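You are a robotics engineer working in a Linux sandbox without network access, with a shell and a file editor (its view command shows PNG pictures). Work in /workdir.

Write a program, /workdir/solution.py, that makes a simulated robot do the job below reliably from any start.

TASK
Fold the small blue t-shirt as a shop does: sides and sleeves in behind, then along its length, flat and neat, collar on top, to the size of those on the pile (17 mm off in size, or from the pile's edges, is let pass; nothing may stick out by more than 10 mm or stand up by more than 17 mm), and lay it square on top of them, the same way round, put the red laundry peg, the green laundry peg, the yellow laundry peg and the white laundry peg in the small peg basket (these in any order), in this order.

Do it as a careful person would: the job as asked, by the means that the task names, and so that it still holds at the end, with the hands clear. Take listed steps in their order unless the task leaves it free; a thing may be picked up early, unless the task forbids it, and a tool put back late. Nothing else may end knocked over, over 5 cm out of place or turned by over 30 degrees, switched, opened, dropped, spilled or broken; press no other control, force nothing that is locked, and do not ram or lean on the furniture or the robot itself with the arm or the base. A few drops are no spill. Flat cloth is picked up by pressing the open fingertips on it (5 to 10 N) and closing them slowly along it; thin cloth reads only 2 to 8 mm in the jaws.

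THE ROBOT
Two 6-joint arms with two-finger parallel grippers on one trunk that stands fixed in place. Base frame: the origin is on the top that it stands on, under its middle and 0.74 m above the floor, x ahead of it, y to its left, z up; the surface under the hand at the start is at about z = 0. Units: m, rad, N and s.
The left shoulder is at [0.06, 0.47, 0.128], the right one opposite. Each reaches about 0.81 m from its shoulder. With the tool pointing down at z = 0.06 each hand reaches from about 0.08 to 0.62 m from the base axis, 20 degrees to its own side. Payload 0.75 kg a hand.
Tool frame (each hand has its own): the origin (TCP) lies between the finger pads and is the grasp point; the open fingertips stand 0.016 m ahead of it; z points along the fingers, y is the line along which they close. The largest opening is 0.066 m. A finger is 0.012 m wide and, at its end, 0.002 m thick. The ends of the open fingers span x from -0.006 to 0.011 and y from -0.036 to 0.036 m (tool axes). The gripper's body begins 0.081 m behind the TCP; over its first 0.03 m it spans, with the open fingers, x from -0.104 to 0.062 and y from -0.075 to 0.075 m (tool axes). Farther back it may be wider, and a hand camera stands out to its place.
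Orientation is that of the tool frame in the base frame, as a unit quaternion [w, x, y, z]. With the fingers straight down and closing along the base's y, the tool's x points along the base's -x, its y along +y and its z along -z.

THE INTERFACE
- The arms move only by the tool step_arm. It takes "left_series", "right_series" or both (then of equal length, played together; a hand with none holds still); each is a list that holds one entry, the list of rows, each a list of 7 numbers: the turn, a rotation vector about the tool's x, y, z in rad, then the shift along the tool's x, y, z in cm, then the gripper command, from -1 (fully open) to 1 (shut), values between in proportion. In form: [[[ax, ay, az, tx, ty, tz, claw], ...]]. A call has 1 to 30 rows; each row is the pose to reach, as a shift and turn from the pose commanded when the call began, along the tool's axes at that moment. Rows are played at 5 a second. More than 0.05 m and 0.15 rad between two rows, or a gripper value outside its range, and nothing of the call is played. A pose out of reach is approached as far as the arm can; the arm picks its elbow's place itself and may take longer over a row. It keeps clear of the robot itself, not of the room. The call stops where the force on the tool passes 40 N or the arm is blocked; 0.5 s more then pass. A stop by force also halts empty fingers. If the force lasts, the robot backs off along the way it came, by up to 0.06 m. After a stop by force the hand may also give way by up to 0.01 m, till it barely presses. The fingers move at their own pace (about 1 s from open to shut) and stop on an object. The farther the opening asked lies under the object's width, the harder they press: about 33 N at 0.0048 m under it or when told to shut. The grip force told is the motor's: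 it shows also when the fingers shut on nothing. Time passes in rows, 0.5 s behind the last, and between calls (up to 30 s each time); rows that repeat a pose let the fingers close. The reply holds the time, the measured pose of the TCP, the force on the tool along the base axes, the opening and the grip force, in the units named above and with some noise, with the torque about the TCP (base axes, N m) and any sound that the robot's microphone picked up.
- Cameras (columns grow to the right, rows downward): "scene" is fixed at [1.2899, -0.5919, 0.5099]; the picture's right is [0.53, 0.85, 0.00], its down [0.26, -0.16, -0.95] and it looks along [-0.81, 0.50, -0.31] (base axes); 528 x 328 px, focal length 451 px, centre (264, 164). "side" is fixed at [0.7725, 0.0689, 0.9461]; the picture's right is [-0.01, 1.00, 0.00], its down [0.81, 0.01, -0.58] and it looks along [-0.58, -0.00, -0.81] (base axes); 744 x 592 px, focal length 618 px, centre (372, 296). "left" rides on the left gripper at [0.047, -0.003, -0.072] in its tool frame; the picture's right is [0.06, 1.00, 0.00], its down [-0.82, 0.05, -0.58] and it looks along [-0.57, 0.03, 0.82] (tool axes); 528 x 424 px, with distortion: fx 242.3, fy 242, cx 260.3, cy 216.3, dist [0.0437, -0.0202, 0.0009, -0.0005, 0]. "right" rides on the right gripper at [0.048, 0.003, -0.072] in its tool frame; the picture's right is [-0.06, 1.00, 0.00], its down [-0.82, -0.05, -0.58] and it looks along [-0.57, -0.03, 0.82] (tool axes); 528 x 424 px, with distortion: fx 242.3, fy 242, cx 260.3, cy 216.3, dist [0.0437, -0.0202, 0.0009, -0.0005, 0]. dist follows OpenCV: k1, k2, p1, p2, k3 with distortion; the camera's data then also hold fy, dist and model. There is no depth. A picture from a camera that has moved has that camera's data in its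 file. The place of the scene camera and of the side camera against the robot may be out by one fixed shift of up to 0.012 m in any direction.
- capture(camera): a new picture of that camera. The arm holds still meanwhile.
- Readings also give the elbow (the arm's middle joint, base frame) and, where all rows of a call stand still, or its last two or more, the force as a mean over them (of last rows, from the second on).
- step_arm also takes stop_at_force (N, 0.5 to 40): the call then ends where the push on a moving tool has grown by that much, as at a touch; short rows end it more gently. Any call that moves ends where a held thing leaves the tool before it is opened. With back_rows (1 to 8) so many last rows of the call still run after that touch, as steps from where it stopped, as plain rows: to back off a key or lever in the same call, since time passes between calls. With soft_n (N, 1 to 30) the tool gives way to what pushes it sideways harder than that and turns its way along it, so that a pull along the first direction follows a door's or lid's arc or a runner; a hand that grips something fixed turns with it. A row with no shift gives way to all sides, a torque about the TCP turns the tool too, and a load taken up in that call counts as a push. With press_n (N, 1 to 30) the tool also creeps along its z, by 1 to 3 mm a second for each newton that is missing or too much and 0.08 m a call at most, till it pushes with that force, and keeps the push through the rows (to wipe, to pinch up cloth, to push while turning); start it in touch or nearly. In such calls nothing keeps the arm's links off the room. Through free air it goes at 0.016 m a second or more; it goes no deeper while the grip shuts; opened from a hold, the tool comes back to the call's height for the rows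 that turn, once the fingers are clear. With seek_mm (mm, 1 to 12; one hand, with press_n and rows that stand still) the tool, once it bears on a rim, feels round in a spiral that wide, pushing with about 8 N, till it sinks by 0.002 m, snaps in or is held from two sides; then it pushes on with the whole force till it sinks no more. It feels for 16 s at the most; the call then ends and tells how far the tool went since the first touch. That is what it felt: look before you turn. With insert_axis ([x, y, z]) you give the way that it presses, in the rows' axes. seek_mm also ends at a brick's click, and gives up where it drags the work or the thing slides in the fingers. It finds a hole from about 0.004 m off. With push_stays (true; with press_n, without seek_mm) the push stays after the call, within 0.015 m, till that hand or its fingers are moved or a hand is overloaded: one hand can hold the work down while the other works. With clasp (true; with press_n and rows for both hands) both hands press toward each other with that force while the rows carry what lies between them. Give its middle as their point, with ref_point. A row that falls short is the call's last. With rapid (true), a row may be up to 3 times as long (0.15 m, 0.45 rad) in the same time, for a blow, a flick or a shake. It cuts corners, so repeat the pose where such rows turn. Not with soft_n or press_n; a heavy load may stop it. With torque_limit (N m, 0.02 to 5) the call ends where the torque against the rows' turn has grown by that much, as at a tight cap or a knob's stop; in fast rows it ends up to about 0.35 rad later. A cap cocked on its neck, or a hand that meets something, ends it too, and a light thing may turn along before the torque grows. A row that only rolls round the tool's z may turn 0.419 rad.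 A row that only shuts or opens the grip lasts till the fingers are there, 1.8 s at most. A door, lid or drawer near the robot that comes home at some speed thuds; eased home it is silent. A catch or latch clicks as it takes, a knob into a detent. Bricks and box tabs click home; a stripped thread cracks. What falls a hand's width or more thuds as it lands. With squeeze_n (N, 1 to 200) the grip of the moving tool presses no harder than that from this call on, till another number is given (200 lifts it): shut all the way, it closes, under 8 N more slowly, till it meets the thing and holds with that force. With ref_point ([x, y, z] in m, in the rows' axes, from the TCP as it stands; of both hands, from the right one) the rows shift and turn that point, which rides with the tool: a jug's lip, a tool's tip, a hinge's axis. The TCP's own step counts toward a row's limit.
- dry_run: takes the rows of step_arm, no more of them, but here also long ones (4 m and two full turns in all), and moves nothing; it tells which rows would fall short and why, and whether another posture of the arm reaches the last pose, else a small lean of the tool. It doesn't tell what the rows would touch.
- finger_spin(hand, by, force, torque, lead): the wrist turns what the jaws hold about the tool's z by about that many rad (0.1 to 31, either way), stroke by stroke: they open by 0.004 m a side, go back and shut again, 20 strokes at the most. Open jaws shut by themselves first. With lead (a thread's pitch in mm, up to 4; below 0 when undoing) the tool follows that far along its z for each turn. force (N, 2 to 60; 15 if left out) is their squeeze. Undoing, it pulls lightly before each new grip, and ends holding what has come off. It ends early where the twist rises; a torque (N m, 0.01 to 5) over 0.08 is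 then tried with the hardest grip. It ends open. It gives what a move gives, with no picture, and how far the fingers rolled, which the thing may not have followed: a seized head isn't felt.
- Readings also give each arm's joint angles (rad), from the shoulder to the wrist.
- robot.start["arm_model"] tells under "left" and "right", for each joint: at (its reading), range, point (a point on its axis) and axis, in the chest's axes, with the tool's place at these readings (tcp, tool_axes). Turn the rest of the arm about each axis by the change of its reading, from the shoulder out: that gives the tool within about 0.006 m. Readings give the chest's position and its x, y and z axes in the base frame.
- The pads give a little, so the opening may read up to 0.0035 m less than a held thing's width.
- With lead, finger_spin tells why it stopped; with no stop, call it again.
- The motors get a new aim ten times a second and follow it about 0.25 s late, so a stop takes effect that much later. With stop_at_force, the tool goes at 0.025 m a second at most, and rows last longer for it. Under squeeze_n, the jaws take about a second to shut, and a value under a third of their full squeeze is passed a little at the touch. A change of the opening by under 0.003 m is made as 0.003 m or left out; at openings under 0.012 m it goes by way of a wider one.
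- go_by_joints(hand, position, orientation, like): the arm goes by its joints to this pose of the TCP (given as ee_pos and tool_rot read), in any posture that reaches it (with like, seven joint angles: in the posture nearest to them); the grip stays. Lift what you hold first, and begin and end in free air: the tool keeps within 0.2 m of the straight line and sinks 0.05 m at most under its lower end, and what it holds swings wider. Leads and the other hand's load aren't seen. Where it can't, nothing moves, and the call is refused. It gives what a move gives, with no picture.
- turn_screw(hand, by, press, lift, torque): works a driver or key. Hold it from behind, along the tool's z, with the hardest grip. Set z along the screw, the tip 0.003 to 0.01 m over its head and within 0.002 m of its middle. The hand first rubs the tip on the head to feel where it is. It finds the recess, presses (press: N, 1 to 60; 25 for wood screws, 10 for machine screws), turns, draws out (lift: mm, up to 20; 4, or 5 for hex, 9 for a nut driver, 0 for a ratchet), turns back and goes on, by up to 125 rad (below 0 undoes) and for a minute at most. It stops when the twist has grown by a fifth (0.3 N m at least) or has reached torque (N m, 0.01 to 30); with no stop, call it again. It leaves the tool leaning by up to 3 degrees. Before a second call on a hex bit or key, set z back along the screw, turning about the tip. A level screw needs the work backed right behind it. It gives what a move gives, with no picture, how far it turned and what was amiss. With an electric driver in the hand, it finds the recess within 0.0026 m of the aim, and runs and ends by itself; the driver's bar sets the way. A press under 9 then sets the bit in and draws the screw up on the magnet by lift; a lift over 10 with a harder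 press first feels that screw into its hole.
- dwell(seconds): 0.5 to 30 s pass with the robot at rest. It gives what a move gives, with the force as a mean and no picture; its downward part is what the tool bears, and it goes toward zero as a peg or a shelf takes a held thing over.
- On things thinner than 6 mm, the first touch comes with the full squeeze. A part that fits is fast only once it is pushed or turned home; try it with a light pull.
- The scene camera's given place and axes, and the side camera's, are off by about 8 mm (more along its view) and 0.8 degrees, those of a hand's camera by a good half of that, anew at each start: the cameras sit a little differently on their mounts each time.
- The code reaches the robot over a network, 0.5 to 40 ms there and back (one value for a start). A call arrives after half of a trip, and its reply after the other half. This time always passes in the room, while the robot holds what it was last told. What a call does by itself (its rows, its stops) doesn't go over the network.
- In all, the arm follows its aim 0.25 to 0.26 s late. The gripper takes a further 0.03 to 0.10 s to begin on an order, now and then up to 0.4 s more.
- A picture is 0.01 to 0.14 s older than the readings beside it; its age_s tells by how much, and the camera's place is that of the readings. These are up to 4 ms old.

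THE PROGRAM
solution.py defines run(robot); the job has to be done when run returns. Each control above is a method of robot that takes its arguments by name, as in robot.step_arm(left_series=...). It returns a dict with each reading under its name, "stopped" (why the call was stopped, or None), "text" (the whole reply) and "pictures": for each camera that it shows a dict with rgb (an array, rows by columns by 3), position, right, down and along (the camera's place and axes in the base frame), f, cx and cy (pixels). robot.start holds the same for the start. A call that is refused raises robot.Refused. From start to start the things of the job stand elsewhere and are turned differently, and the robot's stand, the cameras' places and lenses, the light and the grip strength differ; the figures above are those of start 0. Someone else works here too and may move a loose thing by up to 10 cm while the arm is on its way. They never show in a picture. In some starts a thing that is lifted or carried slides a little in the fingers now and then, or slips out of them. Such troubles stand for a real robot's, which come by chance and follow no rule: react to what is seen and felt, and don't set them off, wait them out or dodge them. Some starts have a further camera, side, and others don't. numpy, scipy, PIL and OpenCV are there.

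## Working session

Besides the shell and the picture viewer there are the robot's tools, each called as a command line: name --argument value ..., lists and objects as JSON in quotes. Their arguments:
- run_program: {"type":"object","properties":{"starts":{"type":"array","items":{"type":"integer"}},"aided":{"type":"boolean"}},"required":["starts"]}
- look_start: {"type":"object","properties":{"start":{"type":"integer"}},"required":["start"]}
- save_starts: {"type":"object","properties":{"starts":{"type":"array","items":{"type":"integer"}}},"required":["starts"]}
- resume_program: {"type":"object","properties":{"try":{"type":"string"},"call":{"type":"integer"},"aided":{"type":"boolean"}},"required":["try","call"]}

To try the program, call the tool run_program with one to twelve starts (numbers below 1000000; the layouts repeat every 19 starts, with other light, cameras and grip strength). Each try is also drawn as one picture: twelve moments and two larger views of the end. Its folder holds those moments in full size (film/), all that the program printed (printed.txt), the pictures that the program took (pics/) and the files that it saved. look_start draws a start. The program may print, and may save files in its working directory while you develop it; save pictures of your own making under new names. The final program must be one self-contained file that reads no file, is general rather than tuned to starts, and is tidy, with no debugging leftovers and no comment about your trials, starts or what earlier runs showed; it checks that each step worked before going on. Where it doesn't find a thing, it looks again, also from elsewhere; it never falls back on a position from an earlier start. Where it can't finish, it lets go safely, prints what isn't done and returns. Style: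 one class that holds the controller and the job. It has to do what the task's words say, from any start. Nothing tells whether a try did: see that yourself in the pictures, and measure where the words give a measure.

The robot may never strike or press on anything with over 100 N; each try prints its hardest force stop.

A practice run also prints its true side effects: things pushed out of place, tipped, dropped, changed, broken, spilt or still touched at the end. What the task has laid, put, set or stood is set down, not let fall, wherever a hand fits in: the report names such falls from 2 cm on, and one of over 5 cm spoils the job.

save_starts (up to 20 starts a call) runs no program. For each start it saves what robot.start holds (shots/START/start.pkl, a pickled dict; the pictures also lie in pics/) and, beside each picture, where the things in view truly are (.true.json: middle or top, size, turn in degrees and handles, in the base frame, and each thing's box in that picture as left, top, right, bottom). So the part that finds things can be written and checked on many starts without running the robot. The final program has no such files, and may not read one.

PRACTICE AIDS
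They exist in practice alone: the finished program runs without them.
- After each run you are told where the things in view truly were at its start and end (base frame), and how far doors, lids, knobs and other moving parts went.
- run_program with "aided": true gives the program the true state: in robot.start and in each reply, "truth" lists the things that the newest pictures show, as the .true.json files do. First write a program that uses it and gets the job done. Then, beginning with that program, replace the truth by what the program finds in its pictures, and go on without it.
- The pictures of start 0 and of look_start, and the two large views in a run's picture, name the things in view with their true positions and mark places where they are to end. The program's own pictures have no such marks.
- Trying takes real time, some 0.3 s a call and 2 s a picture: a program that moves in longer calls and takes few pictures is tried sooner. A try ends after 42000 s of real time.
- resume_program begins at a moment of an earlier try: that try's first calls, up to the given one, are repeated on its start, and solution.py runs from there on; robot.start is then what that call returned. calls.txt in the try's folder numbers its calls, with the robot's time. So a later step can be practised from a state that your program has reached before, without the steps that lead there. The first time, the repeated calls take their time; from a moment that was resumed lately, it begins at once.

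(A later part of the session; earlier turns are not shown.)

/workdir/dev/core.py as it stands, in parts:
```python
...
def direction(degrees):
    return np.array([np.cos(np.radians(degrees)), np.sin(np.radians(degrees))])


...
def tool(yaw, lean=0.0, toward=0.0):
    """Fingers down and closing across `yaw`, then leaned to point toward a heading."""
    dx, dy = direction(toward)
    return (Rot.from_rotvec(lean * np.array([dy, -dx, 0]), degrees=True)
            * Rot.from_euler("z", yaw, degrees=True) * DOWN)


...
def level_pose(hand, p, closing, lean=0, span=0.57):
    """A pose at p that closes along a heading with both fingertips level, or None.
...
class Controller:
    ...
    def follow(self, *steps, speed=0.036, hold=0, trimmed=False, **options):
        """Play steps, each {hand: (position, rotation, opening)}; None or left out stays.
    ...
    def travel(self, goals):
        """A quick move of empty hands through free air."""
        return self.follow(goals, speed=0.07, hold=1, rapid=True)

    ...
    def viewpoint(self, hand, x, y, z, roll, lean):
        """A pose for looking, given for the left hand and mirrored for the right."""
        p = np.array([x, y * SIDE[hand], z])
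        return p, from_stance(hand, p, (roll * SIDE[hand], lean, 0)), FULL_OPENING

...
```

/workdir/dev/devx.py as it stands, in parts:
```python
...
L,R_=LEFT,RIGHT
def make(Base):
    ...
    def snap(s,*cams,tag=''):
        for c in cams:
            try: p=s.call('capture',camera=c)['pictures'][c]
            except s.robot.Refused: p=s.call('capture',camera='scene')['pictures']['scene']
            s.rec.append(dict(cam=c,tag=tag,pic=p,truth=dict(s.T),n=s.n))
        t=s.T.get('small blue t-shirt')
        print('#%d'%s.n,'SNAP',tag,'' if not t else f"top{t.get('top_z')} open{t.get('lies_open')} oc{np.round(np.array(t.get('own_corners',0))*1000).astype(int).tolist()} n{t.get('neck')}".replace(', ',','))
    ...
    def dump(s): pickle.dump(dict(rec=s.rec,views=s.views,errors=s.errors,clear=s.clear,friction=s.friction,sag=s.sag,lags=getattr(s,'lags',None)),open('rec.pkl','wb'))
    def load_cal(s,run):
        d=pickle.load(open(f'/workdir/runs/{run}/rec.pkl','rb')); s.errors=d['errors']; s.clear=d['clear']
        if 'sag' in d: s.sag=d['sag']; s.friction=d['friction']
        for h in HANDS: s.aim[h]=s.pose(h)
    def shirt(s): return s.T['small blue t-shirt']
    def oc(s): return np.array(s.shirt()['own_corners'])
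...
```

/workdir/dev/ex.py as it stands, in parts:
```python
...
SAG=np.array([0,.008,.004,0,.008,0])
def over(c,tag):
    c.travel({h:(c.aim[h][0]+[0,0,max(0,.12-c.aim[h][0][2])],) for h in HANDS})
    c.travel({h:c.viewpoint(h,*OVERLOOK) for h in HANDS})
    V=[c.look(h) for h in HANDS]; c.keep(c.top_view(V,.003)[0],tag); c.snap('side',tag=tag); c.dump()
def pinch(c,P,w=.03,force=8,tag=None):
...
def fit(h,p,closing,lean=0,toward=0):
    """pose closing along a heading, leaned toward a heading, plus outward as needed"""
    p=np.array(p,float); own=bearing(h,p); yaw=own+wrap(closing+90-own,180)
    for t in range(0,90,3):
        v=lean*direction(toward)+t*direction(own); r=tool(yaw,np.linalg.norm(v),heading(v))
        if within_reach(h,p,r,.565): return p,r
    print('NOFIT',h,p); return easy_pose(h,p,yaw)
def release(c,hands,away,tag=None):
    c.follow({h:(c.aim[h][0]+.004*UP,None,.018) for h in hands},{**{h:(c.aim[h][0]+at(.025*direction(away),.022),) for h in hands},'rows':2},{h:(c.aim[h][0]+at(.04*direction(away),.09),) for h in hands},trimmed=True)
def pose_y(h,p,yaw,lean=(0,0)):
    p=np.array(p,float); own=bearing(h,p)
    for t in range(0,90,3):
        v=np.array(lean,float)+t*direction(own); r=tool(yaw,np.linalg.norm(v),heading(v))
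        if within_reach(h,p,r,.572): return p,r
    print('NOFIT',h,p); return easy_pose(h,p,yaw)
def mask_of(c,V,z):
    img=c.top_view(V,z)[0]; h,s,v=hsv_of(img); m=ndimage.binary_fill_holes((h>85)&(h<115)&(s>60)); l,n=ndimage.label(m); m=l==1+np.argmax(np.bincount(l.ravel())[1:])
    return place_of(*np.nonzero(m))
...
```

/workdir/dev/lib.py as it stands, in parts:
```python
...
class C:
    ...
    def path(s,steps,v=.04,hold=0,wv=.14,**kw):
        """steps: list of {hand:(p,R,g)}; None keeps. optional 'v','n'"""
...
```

```bash
cd /workdir; grep -v rapid runs/014*/log.txt | cut -c1-290; python dev/w.py 400 '014_*' h3:side,f3:side:z.2,h4:side:z.2,h5:scene:z.2,f4:scene:z.2,f4:img:z.17 3
```

```text
#1 go_by_joints real 1 t 168.1   
#2 go_by_joints real 1 t 168.8   
#5 step_arm real 4 t 173.7    | l [326,56,24] e[-5,2,-6] r[1.1,0.5,0.0] F[0.2,-1.7,4.6] w29.6 g0.1 | r [172,50,20] e[-3,-4,-10] r[-1.3,0.1,-0.4] F[-0.5,4.0,4.8] w29.6 g0.1
#6 step_arm real 6 t 174.6    | l [333,54,4] e[2,0,4] r[-0.2,0.2,-0.4] F[1.5,-1.1,9.8] w29.6 g0.1 | r [178,56,7] e[3,2,7] r[0.2,-0.3,0.1] F[-2.8,4.8,15.1] w29.2 g0.1
#7 step_arm real 22 t 176.3    | l [334,55,9] e[3,1,-3] r[-0.0,0.5,-0.2] F[1.0,-0.3,-5.8] w3.2 g7.4 | r [178,53,9] e[3,-1,-3] r[-0.6,0.1,0.1] F[0.1,-1.6,-5.6] w2.4 g7.5
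#9 SNAP p3 top0.032 open0.51 oc[[297,241,2],[219,229,2],[279,-86,3],[213,-63,13]] n[0.257,-0.166,0.002]
#10 step_arm real 42 t 180.8    | l [395,76,255] e[5,-2,0] r[-0.4,0.3,-0.2] F[-9.2,9.2,-4.9] w3.2 g6.2 | r [394,-74,258] e[4,4,3] r[0.2,0.8,0.5] F[-11.7,-10.7,-9.1] w2.4 g7.8
#11 SNAP h3 top0.272 open0.14 oc[[372,97,52],[351,-121,60],[380,-49,82],[386,24,80]] n[0.404,0.006,0.035]
#12 step_arm real 25 t 183.6  ['left hand out of reach, approached as far as the arm can row 11 (row 11: joint 6 at its end (1 is at the shoulder); short by 0.038 m and 0.07 rad)']  | l [235,81,75] e[95,3,66] r[-13.1,14.8,-4.1] F[3.6,-10.5,-1.0] w2.8 g5.7 | r [222,-81,54] e[82,-3,45] r[-1.
#13 go_by_joints real 7 t 184.3   
#14 go_by_joints real 7 t 185.1   
#15 SNAP l3 top0.087 open0.35 oc[[363,126,10],[342,-112,2],[343,-64,10],[349,27,10]] n[0.411,0.003,0.007]
#16 step_arm real 10 t 186.3  ['left hand out of reach, approached as far as the arm can row 3 (row 3: joint 6 at its end (1 is at the shoulder); short by 0.009 m and 0.017 rad)']  | l [218,84,87] e[23,3,-78] r[1.5,1.0,-0.1] F[1.8,-0.9,-7.6] w18.0 g0.0 | r [197,-84,72] e[16,-2,-71] r[-0.8,
#17 go_by_joints real 2 t 187.0   
#18 go_by_joints real 1 t 187.8   
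#24 SNAP f3 top0.051 open0.39 oc[[361,128,11],[342,-112,2],[343,-64,10],[349,27,10]] n[0.412,0.002,0.01]
{'name': 'small blue t-shirt', 'centre': [0.291, -0.006, 0.013], 'corners': [[0.409, 0.077, 0.019], [0.189, 0.083, 0.032], [0.194, -0.1, 0.016], [0.382, -0.14, 0.006]], 'top_z': 0.051, 'own_corners': [[0.361, 0.128, 0.011], [0.342, -0.112, 0.002], [0.343, -0.064, 0.01], [0.349, 0.027, 0.01
[ 0.179 -0.137] [0.438 0.142]
#28 step_arm real 1 t 199.0    | l [192,7,23] e[-2,4,-7] r[1.0,0.6,0.0] F[-0.3,-1.8,4.3] w39.6 g0.0
#29 step_arm real 6 t 199.9    | l [194,3,3] e[1,0,3] r[0.2,-0.2,-0.1] F[1.1,-2.6,10.0] w39.2 g0.0
#30 step_arm real 22 t 201.7    | l [195,3,8] e[1,0,-4] r[0.6,-0.3,-0.0] F[1.2,-1.3,-6.4] w3.2 g33.0
#31 SNAP p4 top0.05 open0.38 oc[[348,129,11],[332,-111,2],[334,-63,10],[339,26,11]] n[0.41,0.0,0.008]
#32 step_arm real 28 t 204.7    | l [352,29,281] e[2,-4,-9] r[1.0,0.7,-0.2] F[11.2,-17.6,9.2] w3.2 g32.7
#33 SNAP h4 top0.303 open0.13 oc[[306,26,65],[315,11,82],[312,-31,62],[322,93,46]] n[0.411,-0.019,0.068]
#34 step_arm real 52 t 210.9    | l [239,348,294] e[61,-69,35] r[0.1,0.6,-55.5] F[6.6,-5.3,4.5] w3.2 g33.0
#35 step_arm real 22 t 213.9    | l [175,419,261] e[-3,1,2] r[-0.1,-0.0,0.0] F[5.1,-0.9,7.4] w3.2 g33.1
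#37 SNAP h5 top0.279 open0.12 oc[[226,430,52],[210,431,59],[185,487,47],[253,363,53]] n[0.168,0.385,0.037]
#38 step_arm real 38 t 217.3    | l [400,490,59] e[-3,0,-1] r[-0.3,0.6,-0.2] F[-13.1,-3.1,0.1] w3.2 g33.0
#41 SNAP l4 top0.099 open0.27 oc[[238,423,43],[238,428,62],[189,490,52],[277,351,37]] n[0.222,0.377,0.051]
#42 step_arm real 9 t 218.2    | l [404,492,54] e[1,1,0] r[0.2,0.4,0.1] F[-11.1,-1.6,2.0] w3.2 g33.2
#43 step_arm real 11 t 219.7    | l [444,503,142] e[2,0,-2] r[0.6,0.2,0.5] F[-16.7,-3.1,-2.3] w18.4 g0.0
#45 go_by_joints real 1 t 221.4   
#49 SNAP f4 top0.1 open0.28 oc[[238,423,44],[239,429,61],[190,491,53],[282,352,36]] n[0.227,0.378,0.05]
{'name': 'small blue t-shirt', 'centre': [0.301, 0.436, 0.058], 'corners': [[0.39, 0.395, 0.053], [0.414, 0.501, 0.061], [0.18, 0.506, 0.04], [0.248, 0.307, 0.014]], 'top_z': 0.1, 'own_corners': [[0.238, 0.423, 0.044], [0.239, 0.429, 0.061], [0.19, 0.491, 0.053], [0.282, 0.352, 0.036]], 'l
```

View /workdir/dev/a.png

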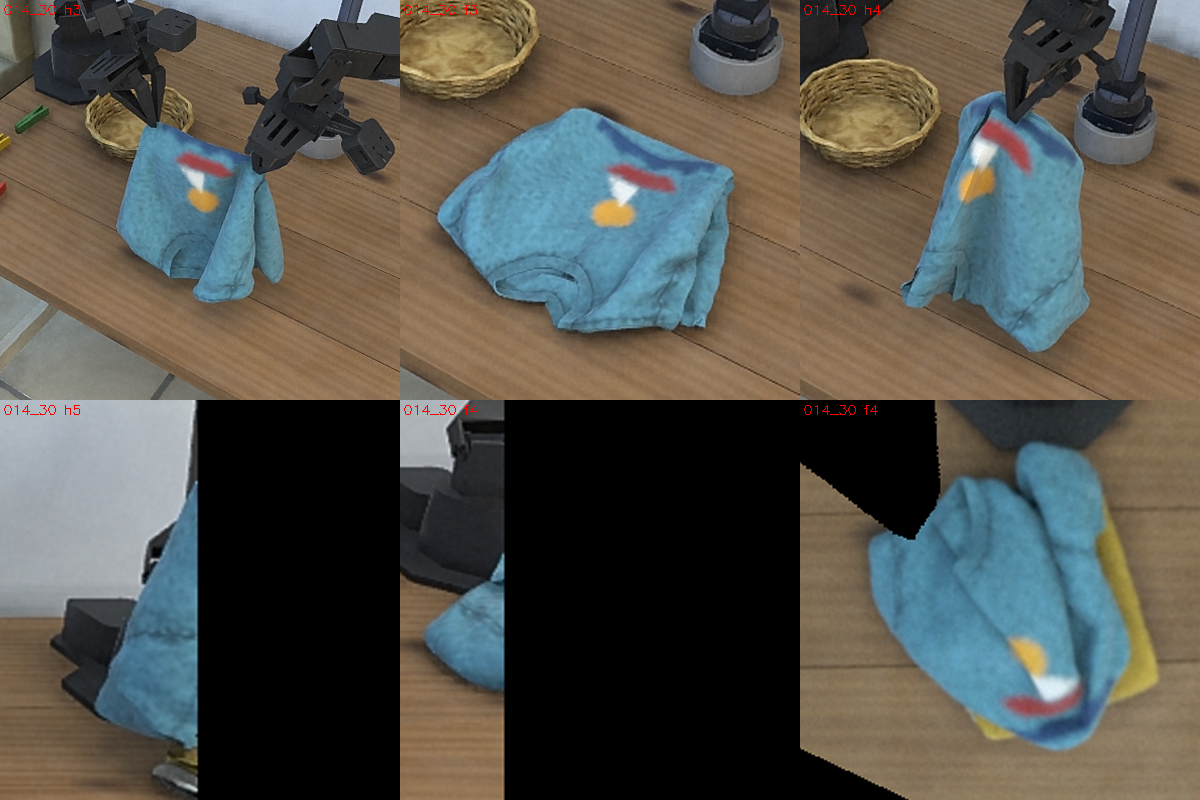

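```bash
cd /workdir
cat > solution.py <<'E'
import sys; sys.path.insert(0,'/workdir/dev')
from ex import *
def run(robot):
    c=make(Controller)(robot); c.load_cal('008_start30'); c.sag={h:SAG for h in HANDS}
    apex=[.2,.185][c.runno%2]
    c.travel({L:pose_y(L,[.33,.2,.2],0),R_:pose_y(R_,[.2,-.15,.2],0)})
    yf=.057; half=.08; xm=.253
    def pair(y,z,lean=0,sp=(0,28),half=half):
        u=direction(0)
        return {L:pose_y(L,at([xm,y]+half*u,z),0,np.array([0,-lean])-sp[0]*u),R_:pose_y(R_,at([xm,y]-half*u,z),0,np.array([0,-lean])+sp[1]*u)}
    if not pinch(c,pair(yf,0),tag='p3'): return c.dump()
    k=half+.002
    c.follow(pair(yf-.04,.09,half=k),pair(yf-.10,apex-.02,half=k),pair(yf-.115,apex,half=k),trimmed=True); c.snap('side',tag='h3')
    c.follow(pair(yf-.06,apex-.02,half=k),pair(yf+.04,.07,half=k),pair(yf+.09,.012,half=k),speed=.03); c.snap('side',tag='l3')
    c.follow({h:(c.aim[h][0]+.002*UP,None,.018) for h in HANDS},{h:(c.aim[h][0]+[0,.01,.03],) for h in HANDS},{h:(c.aim[h][0]+[0,0,.1],) for h in HANDS},trimmed=True)
    over(c,'f3'); print(c.shirt())
E
```

```text
(no output)
```

resume_program --try "runs/013_start30" --call 107 --aided true

```text
start 30: the program ran to its end; ended at 187 s after 19 calls; force stops 0; side effects: none; picture: runs/015_start30/film.png
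truly, at the start (base frame, m): small blue t-shirt middle [0.278, 0.207, 0.033], its own corners (two of the hem, then the upper outer ends) [[0.253, 0.145, 0.002], [0.279, 0.166, 0.001], [0.284, 0.281, 0.001], [0.278, 0.123, 0.001]], the middle of its top edge [0.231, 0.176, 0.03], 21% lying open; red laundry peg middle [0.431, -0.376, 0.008], turned -166.0 degrees; small peg basket top [0.16, -0.257, 0.006], turned -103.0 degrees; green laundry peg middle [0.375, -0.272, 0.008], turned -67.0 degrees; yellow laundry peg middle [0.439, -0.156, 0.008], turned -151.0 degrees; white laundry peg middle [0.319, -0.145, 0.008], turned -82.0 degrees; small peg basket middle [0.16, -0.257, 0.027], turned 77.0 degrees
truly, at the end (base frame, m): small blue t-shirt middle [0.245, 0.046, 0.015], its own corners (two of the hem, then the upper outer ends) [[0.295, 0.04, 0.001], [0.172, 0.022, 0.004], [0.211, -0.002, 0.007], [0.255, -0.001, 0.02]], the middle of its top edge [0.273, -0.07, 0.002], 34% lying open; red laundry peg middle [0.431, -0.376, 0.008], turned -166.0 degrees; small peg basket top [0.161, -0.273, 0.006], turned -98.0 degrees; green laundry peg middle [0.239, -0.456, 0.008], turned 178.0 degrees; yellow laundry peg middle [0.341, -0.458, 0.008], turned 179.0 degrees; white laundry peg middle [0.432, -0.457, 0.008], turned 180.0 degrees; small peg basket middle [0.161, -0.273, 0.027], turned 82.0 degrees
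```

resume_program --try "runs/013_start30" --call 107 --aided true

```text
start 30: the program ran to its end; ended at 187 s after 19 calls; force stops 0; side effects: none; picture: runs/016_start30/film.png
truly, at the start (base frame, m): small blue t-shirt middle [0.278, 0.207, 0.033], its own corners (two of the hem, then the upper outer ends) [[0.253, 0.145, 0.002], [0.279, 0.166, 0.001], [0.284, 0.281, 0.001], [0.278, 0.123, 0.001]], the middle of its top edge [0.231, 0.176, 0.03], 21% lying open; red laundry peg middle [0.431, -0.376, 0.008], turned -166.0 degrees; small peg basket top [0.16, -0.257, 0.006], turned -103.0 degrees; green laundry peg middle [0.375, -0.272, 0.008], turned -67.0 degrees; yellow laundry peg middle [0.439, -0.156, 0.008], turned -151.0 degrees; white laundry peg middle [0.319, -0.145, 0.008], turned -82.0 degrees; small peg basket middle [0.16, -0.257, 0.027], turned 77.0 degrees
truly, at the end (base frame, m): small blue t-shirt middle [0.248, 0.039, 0.013], its own corners (two of the hem, then the upper outer ends) [[0.325, 0.012, 0.001], [0.152, -0.005, 0.001], [0.183, -0.014, 0.008], [0.3, -0.022, 0.009]], the middle of its top edge [0.271, -0.076, 0.002], 37% lying open; red laundry peg middle [0.431, -0.376, 0.008], turned -166.0 degrees; small peg basket top [0.161, -0.273, 0.006], turned -98.0 degrees; green laundry peg middle [0.239, -0.456, 0.008], turned 178.0 degrees; yellow laundry peg middle [0.341, -0.458, 0.008], turned 179.0 degrees; white laundry peg middle [0.432, -0.457, 0.008], turned 180.0 degrees; small peg basket middle [0.161, -0.273, 0.027], turned 82.0 degrees
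```

```bash
cd /workdir; grep -E "SNAP|reach|stopp|NOFIT" runs/01[56]*/log.txt | cut -c1-200; python dev/w.py 330 '015_*,016_*' h3:side:z.22,l3:side:z.2,f3:side:z.17,f3:img:z.17 4
```

```text
runs/015_start30/log.txt:#9 SNAP p3 top0.029 open0.51 oc[[298,242,2],[220,231,2],[279,-86,3],[214,-63,13]] n[0.259,-0.165,0.002]
runs/015_start30/log.txt:#11 SNAP h3 top0.184 open0.26 oc[[292,6,2],[172,0,2],[210,-26,12],[247,-51,14]] n[0.254,-0.169,0.002]
runs/015_start30/log.txt:#13 SNAP l3 top0.043 open0.33 oc[[295,40,1],[172,22,5],[211,-2,7],[254,2,22]] n[0.274,-0.069,0.002]
runs/015_start30/log.txt:#19 SNAP f3 top0.043 open0.34 oc[[295,40,1],[172,22,4],[211,-2,7],[255,-1,20]] n[0.273,-0.07,0.002]
runs/016_start30/log.txt:#9 SNAP p3 top0.029 open0.51 oc[[297,243,2],[220,231,2],[279,-86,3],[214,-63,13]] n[0.258,-0.165,0.002]
runs/016_start30/log.txt:#11 SNAP h3 top0.2 open0.25 oc[[321,-22,2],[145,-31,2],[184,-49,19],[293,-64,12]] n[0.243,-0.159,0.002]
runs/016_start30/log.txt:#13 SNAP l3 top0.043 open0.37 oc[[325,12,1],[152,-5,1],[183,-13,8],[300,-20,9]] n[0.272,-0.076,0.002]
runs/016_start30/log.txt:#19 SNAP f3 top0.042 open0.37 oc[[325,12,1],[152,-5,1],[183,-14,8],[300,-22,9]] n[0.271,-0.076,0.002]
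```

View /workdir/dev/a.png

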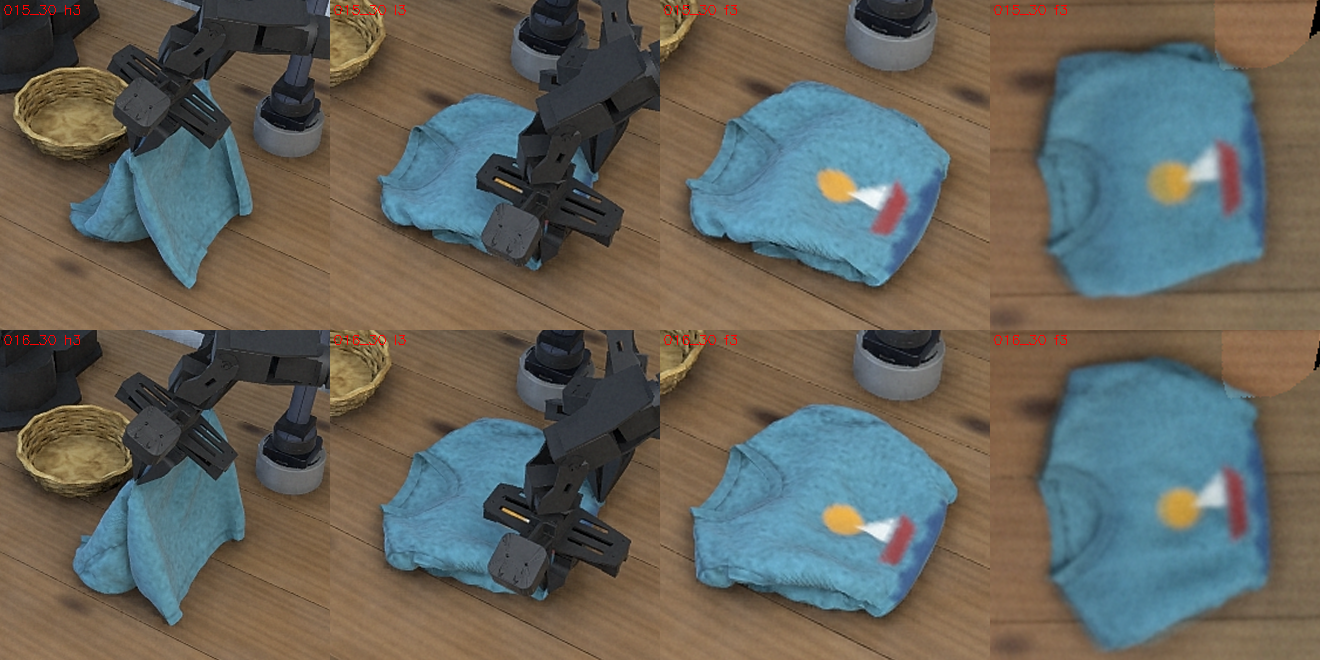

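```bash
cd /workdir
cat >> dev/ex.py <<'E'
def go(c,*st,**k):
    if not c.follow(*st,**k): print('PROBLEM')
def frame(c):
    A,B,C,D=c.oc()[:,:2]; n=np.array(c.shirt()['neck'][:2]); return A,B,C,D,n
E
cat > solution.py <<'E'
import sys; sys.path.insert(0,'/workdir/dev')
from ex import *
def run(robot):
    c=make(Controller)(robot); c.load_cal('008_start30'); c.sag={h:SAG for h in HANDS}
    c.travel({h:c.viewpoint(h,.3,.3,.25,0,0) for h in HANDS})
    b=np.array([.161,-.273]); u=direction(20); r=tool(110,20,200); g=at(b+.078*u,.028); to=np.array([-.06,-.21])
    c.travel({R_:(g+.1*UP+at(.03*u,0),r,.045)}); go(c,{R_:(g,)},{R_:(None,None,0.)},hold=1)
    g2=g+at(to-b,0); go(c,{R_:(g+.02*UP,)},{R_:(at(b+.078*u+[-.06,.05],.048),r)},{R_:(g2+.02*UP,r)},{R_:(g2,)},{R_:(None,None,.045)},{R_:(g2+.12*UP+at(.03*u,0),)}); c.snap('side',tag='bk'); print(c.T['small peg basket'])
    a,b=np.array([.092,-.0945]),np.array([.465,-.0945])
    if not pinch(c,{R_:(at(a,0),tool(0,10,180)),L:level_pose(L,at(b,0),45)},tag='p1'): return c.dump()
    half=np.linalg.norm(a-b)/2+.002; y0=-.005
    st=[{h:pose_y(h,at([x,y]+SIDE[h]*half*direction(ang),z),ang-45*(h==L)) for h in HANDS} for x,y,z,ang in[(.28,-.05,.12,5),(.31,0,.28,35),(.36,y0,.36,65),(.42,y0,.36,90),(.57,y0,.33,90),(.59,y0,.10,90)]]
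    go(c,*st); c.snap('side',tag='h1')
    def ln(x,z,lean=0): return {h:pose_y(h,[x,y0+SIDE[h]*half,z],90-45*(h==L),(lean,0)) for h in HANDS}
    go(c,ln(.5,.04,20),ln(.17,.025,30),ln(.125,.006,38)); c.snap('side',tag='l1')
    release(c,HANDS,180); over(c,'f1')
    A,B,C,D,n=frame(c); hem=A if A[0]>B[0] else B; tip=C if C[0]>D[0] else D
    P=mask_of(c,c.views[-2:],.006); x1=np.median([P[abs(P[:,1]-y)<.002,0].min() for y in(-.15,-.1,0,.1)]); xf=x1+.184; print('x1',x1,hem,tip)
    G={R_:hem+[-.013,.014],L:tip+[-.016,-.012]}
    if not pinch(c,{h:fit(h,at(G[h],0),0) for h in HANDS},tag='p2'): return c.dump()
    rad={h:G[h][0]-xf for h in HANDS}
    def arc(a,lean,k=.85,dz=0,sh=0): 
        a=np.radians(a); return {h:fit(h,[xf+rad[h]*np.cos(a)+sh,G[h][1],.008+dz+k*rad[h]*np.sin(a)],0,lean,0) for h in HANDS}
    go(c,arc(30,0,sh=-.005),arc(60,5,sh=-.005),arc(90,12),arc(120,22),arc(150,32,dz=.004,sh=.005),arc(180,38,dz=.008,sh=.008),speed=.03,trimmed=True); c.snap('side',tag='l2')
    release(c,HANDS,180); over(c,'f2')
E
```

```text
(no output)
```

resume_program --try "runs/009_start30" --call 66 --aided true

```text
start 30: the program ran to its end; ended at 173 s after 43 calls; force stops 0; side effects: none; picture: runs/017_start30/film.png
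truly, at the start (base frame, m): small blue t-shirt middle [0.278, 0.207, 0.033], its own corners (two of the hem, then the upper outer ends) [[0.253, 0.145, 0.002], [0.279, 0.166, 0.001], [0.284, 0.281, 0.001], [0.278, 0.123, 0.001]], the middle of its top edge [0.231, 0.176, 0.03], 21% lying open; red laundry peg middle [0.431, -0.376, 0.008], turned -166.0 degrees; small peg basket top [0.16, -0.257, 0.006], turned -103.0 degrees; green laundry peg middle [0.375, -0.272, 0.008], turned -67.0 degrees; yellow laundry peg middle [0.439, -0.156, 0.008], turned -151.0 degrees; white laundry peg middle [0.319, -0.145, 0.008], turned -82.0 degrees; small peg basket middle [0.16, -0.257, 0.027], turned 77.0 degrees
truly, at the end (base frame, m): small blue t-shirt middle [0.223, 0.015, 0.008], its own corners (two of the hem, then the upper outer ends) [[0.268, -0.211, 0.019], [0.196, -0.204, 0.01], [0.285, 0.122, 0.007], [0.223, 0.091, 0.025]], the middle of its top edge [0.219, 0.213, 0.002], 51% lying open; red laundry peg middle [0.431, -0.376, 0.008], turned -166.0 degrees; small peg basket top [-0.084, -0.202, 0.006], turned -106.0 degrees; green laundry peg middle [0.239, -0.456, 0.008], turned 178.0 degrees; yellow laundry peg middle [0.341, -0.458, 0.008], turned 179.0 degrees; white laundry peg middle [0.432, -0.457, 0.008], turned 180.0 degrees
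```

```bash
cd /workdir; grep -E "SNAP|reach|stopp|NOFIT|PROB|basket|x1|^#[4-7] " runs/017*/log.txt | cut -c1-200; python dev/w.py 400 '017_*' l1:side,f1:side,f1:img,l2:side,f2:side,f2:img 3
```

```text
#4 step_arm real 1 t 123.5   {'rapid': True} | r [261,-237,126] e[-1,-1,-2] r[-0.6,0.6,0.5] F[1.9,-0.6,4.0] w44.8 g0.1
#5 step_arm real 2 t 126.0    | r [231,-249,24] e[-4,-3,-4] r[-0.5,0.7,0.7] F[-0.1,-1.8,6.4] w6.4 g32.8
#6 step_arm real 8 t 130.2    | r [40,-175,146] e[-1,-2,-2] r[-0.7,-0.1,0.2] F[-0.4,-0.3,-6.4] w44.8 g0.0
#7 SNAP bk top0.03 open0.95 oc[[74,159,2],[75,-157,2],[433,-190,3],[387,220,4]] n[0.502,-0.002,0.002]
{'name': 'small peg basket', 'centre': [-0.075, -0.201, 0.027], 'size': [0.19, 0.181, 0.053], 'yaw': 73.0, 'tilt': 0, 'foot_top_z': [0.0, 0.053]}
#13 SNAP p1 top0.028 open0.9 oc[[69,148,2],[77,-139,5],[433,-189,3],[388,214,4]] n[0.497,-0.012,0.002]
#16 SNAP h1 top0.105 open0.13 oc[[574,-214,-156],[597,-211,57],[614,116,-42],[575,104,-218]] n[0.566,0.21,0.013]
#17 step_arm real 35 t 147.9  ['left hand out of reach, approached as far as the arm can row 16 (row 16: joint 6 at its end (1 is at the shoulder); short by 0.008 m and 0.035 rad)']  | l [147,185,13] 
PROBLEM
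#20 SNAP l1 top0.025 open0.76 oc[[370,-212,12],[174,-205,13],[275,127,8],[443,115,11]] n[0.209,0.217,0.002]
#27 SNAP f1 top0.025 open0.76 oc[[370,-211,12],[182,-203,9],[275,127,9],[443,115,11]] n[0.209,0.217,0.002]
x1 0.1315 [ 0.37  -0.211] [0.443 0.115]
#34 SNAP p2 top0.023 open0.75 oc[[356,-212,9],[196,-204,10],[285,122,9],[438,111,9]] n[0.219,0.213,0.002]
#36 SNAP l2 top0.044 open0.51 oc[[282,-211,21],[196,-204,10],[285,122,7],[226,93,26]] n[0.219,0.213,0.002]
#43 SNAP f2 top0.041 open0.51 oc[[268,-211,19],[196,-204,10],[285,122,7],[223,91,25]] n[0.219,0.213,0.002]
```

View /workdir/dev/a.png

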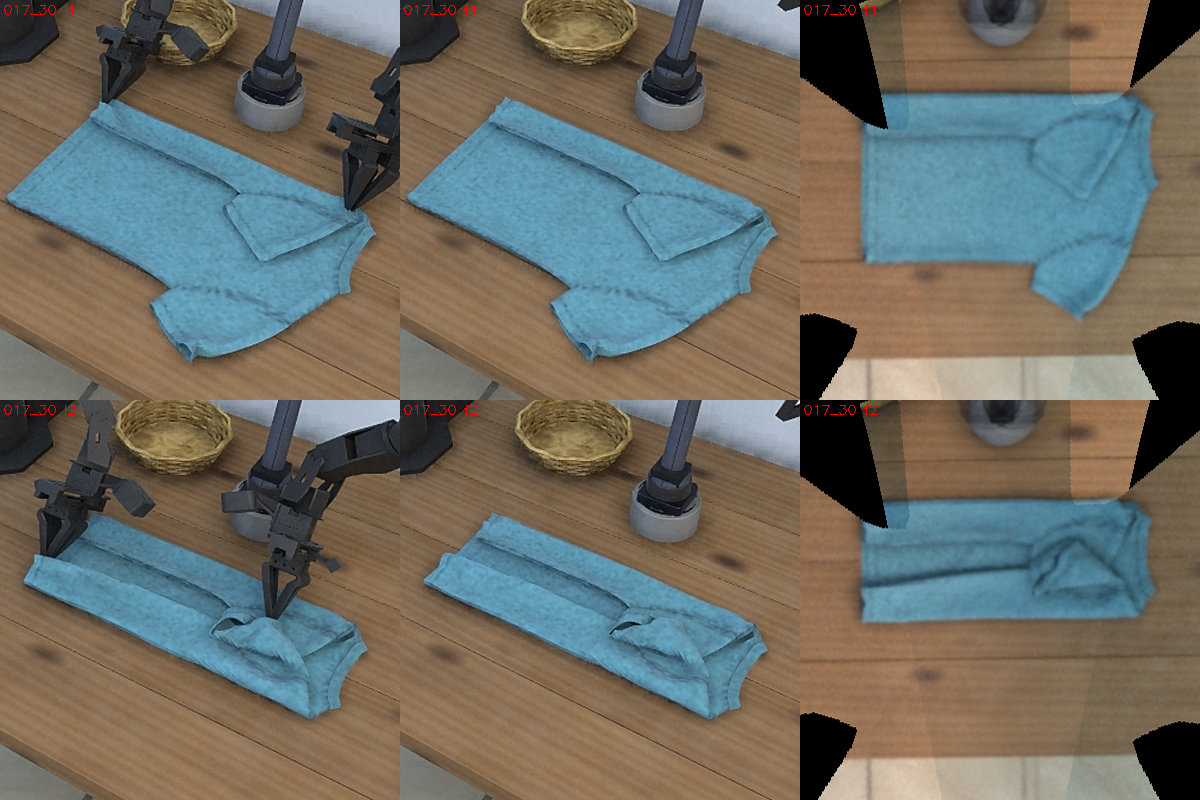

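```bash
cd /workdir; ls; ls dev; wc -l dev/*.py solution.py
```

```text
dev
pics
runs
shots
solution.py
start0
__pycache__
a.png
b.png
ba.py
ba_005_start0.pkl
ba_005_start19.pkl
ba_005_start3.pkl
ba_005_start38.pkl
ba_005_start6.pkl
core.py
devx.py
ex.py
lib.py
mont.py
t1.py
t2.py
t3.py
v.py
w.py
   90 dev/ba.py
  477 dev/core.py
   43 dev/devx.py
   41 dev/ex.py
  163 dev/lib.py
   10 dev/mont.py
   13 dev/t1.py
   36 dev/t2.py
   19 dev/t3.py
   27 dev/v.py
   24 dev/w.py
   25 solution.py
  968 total
```

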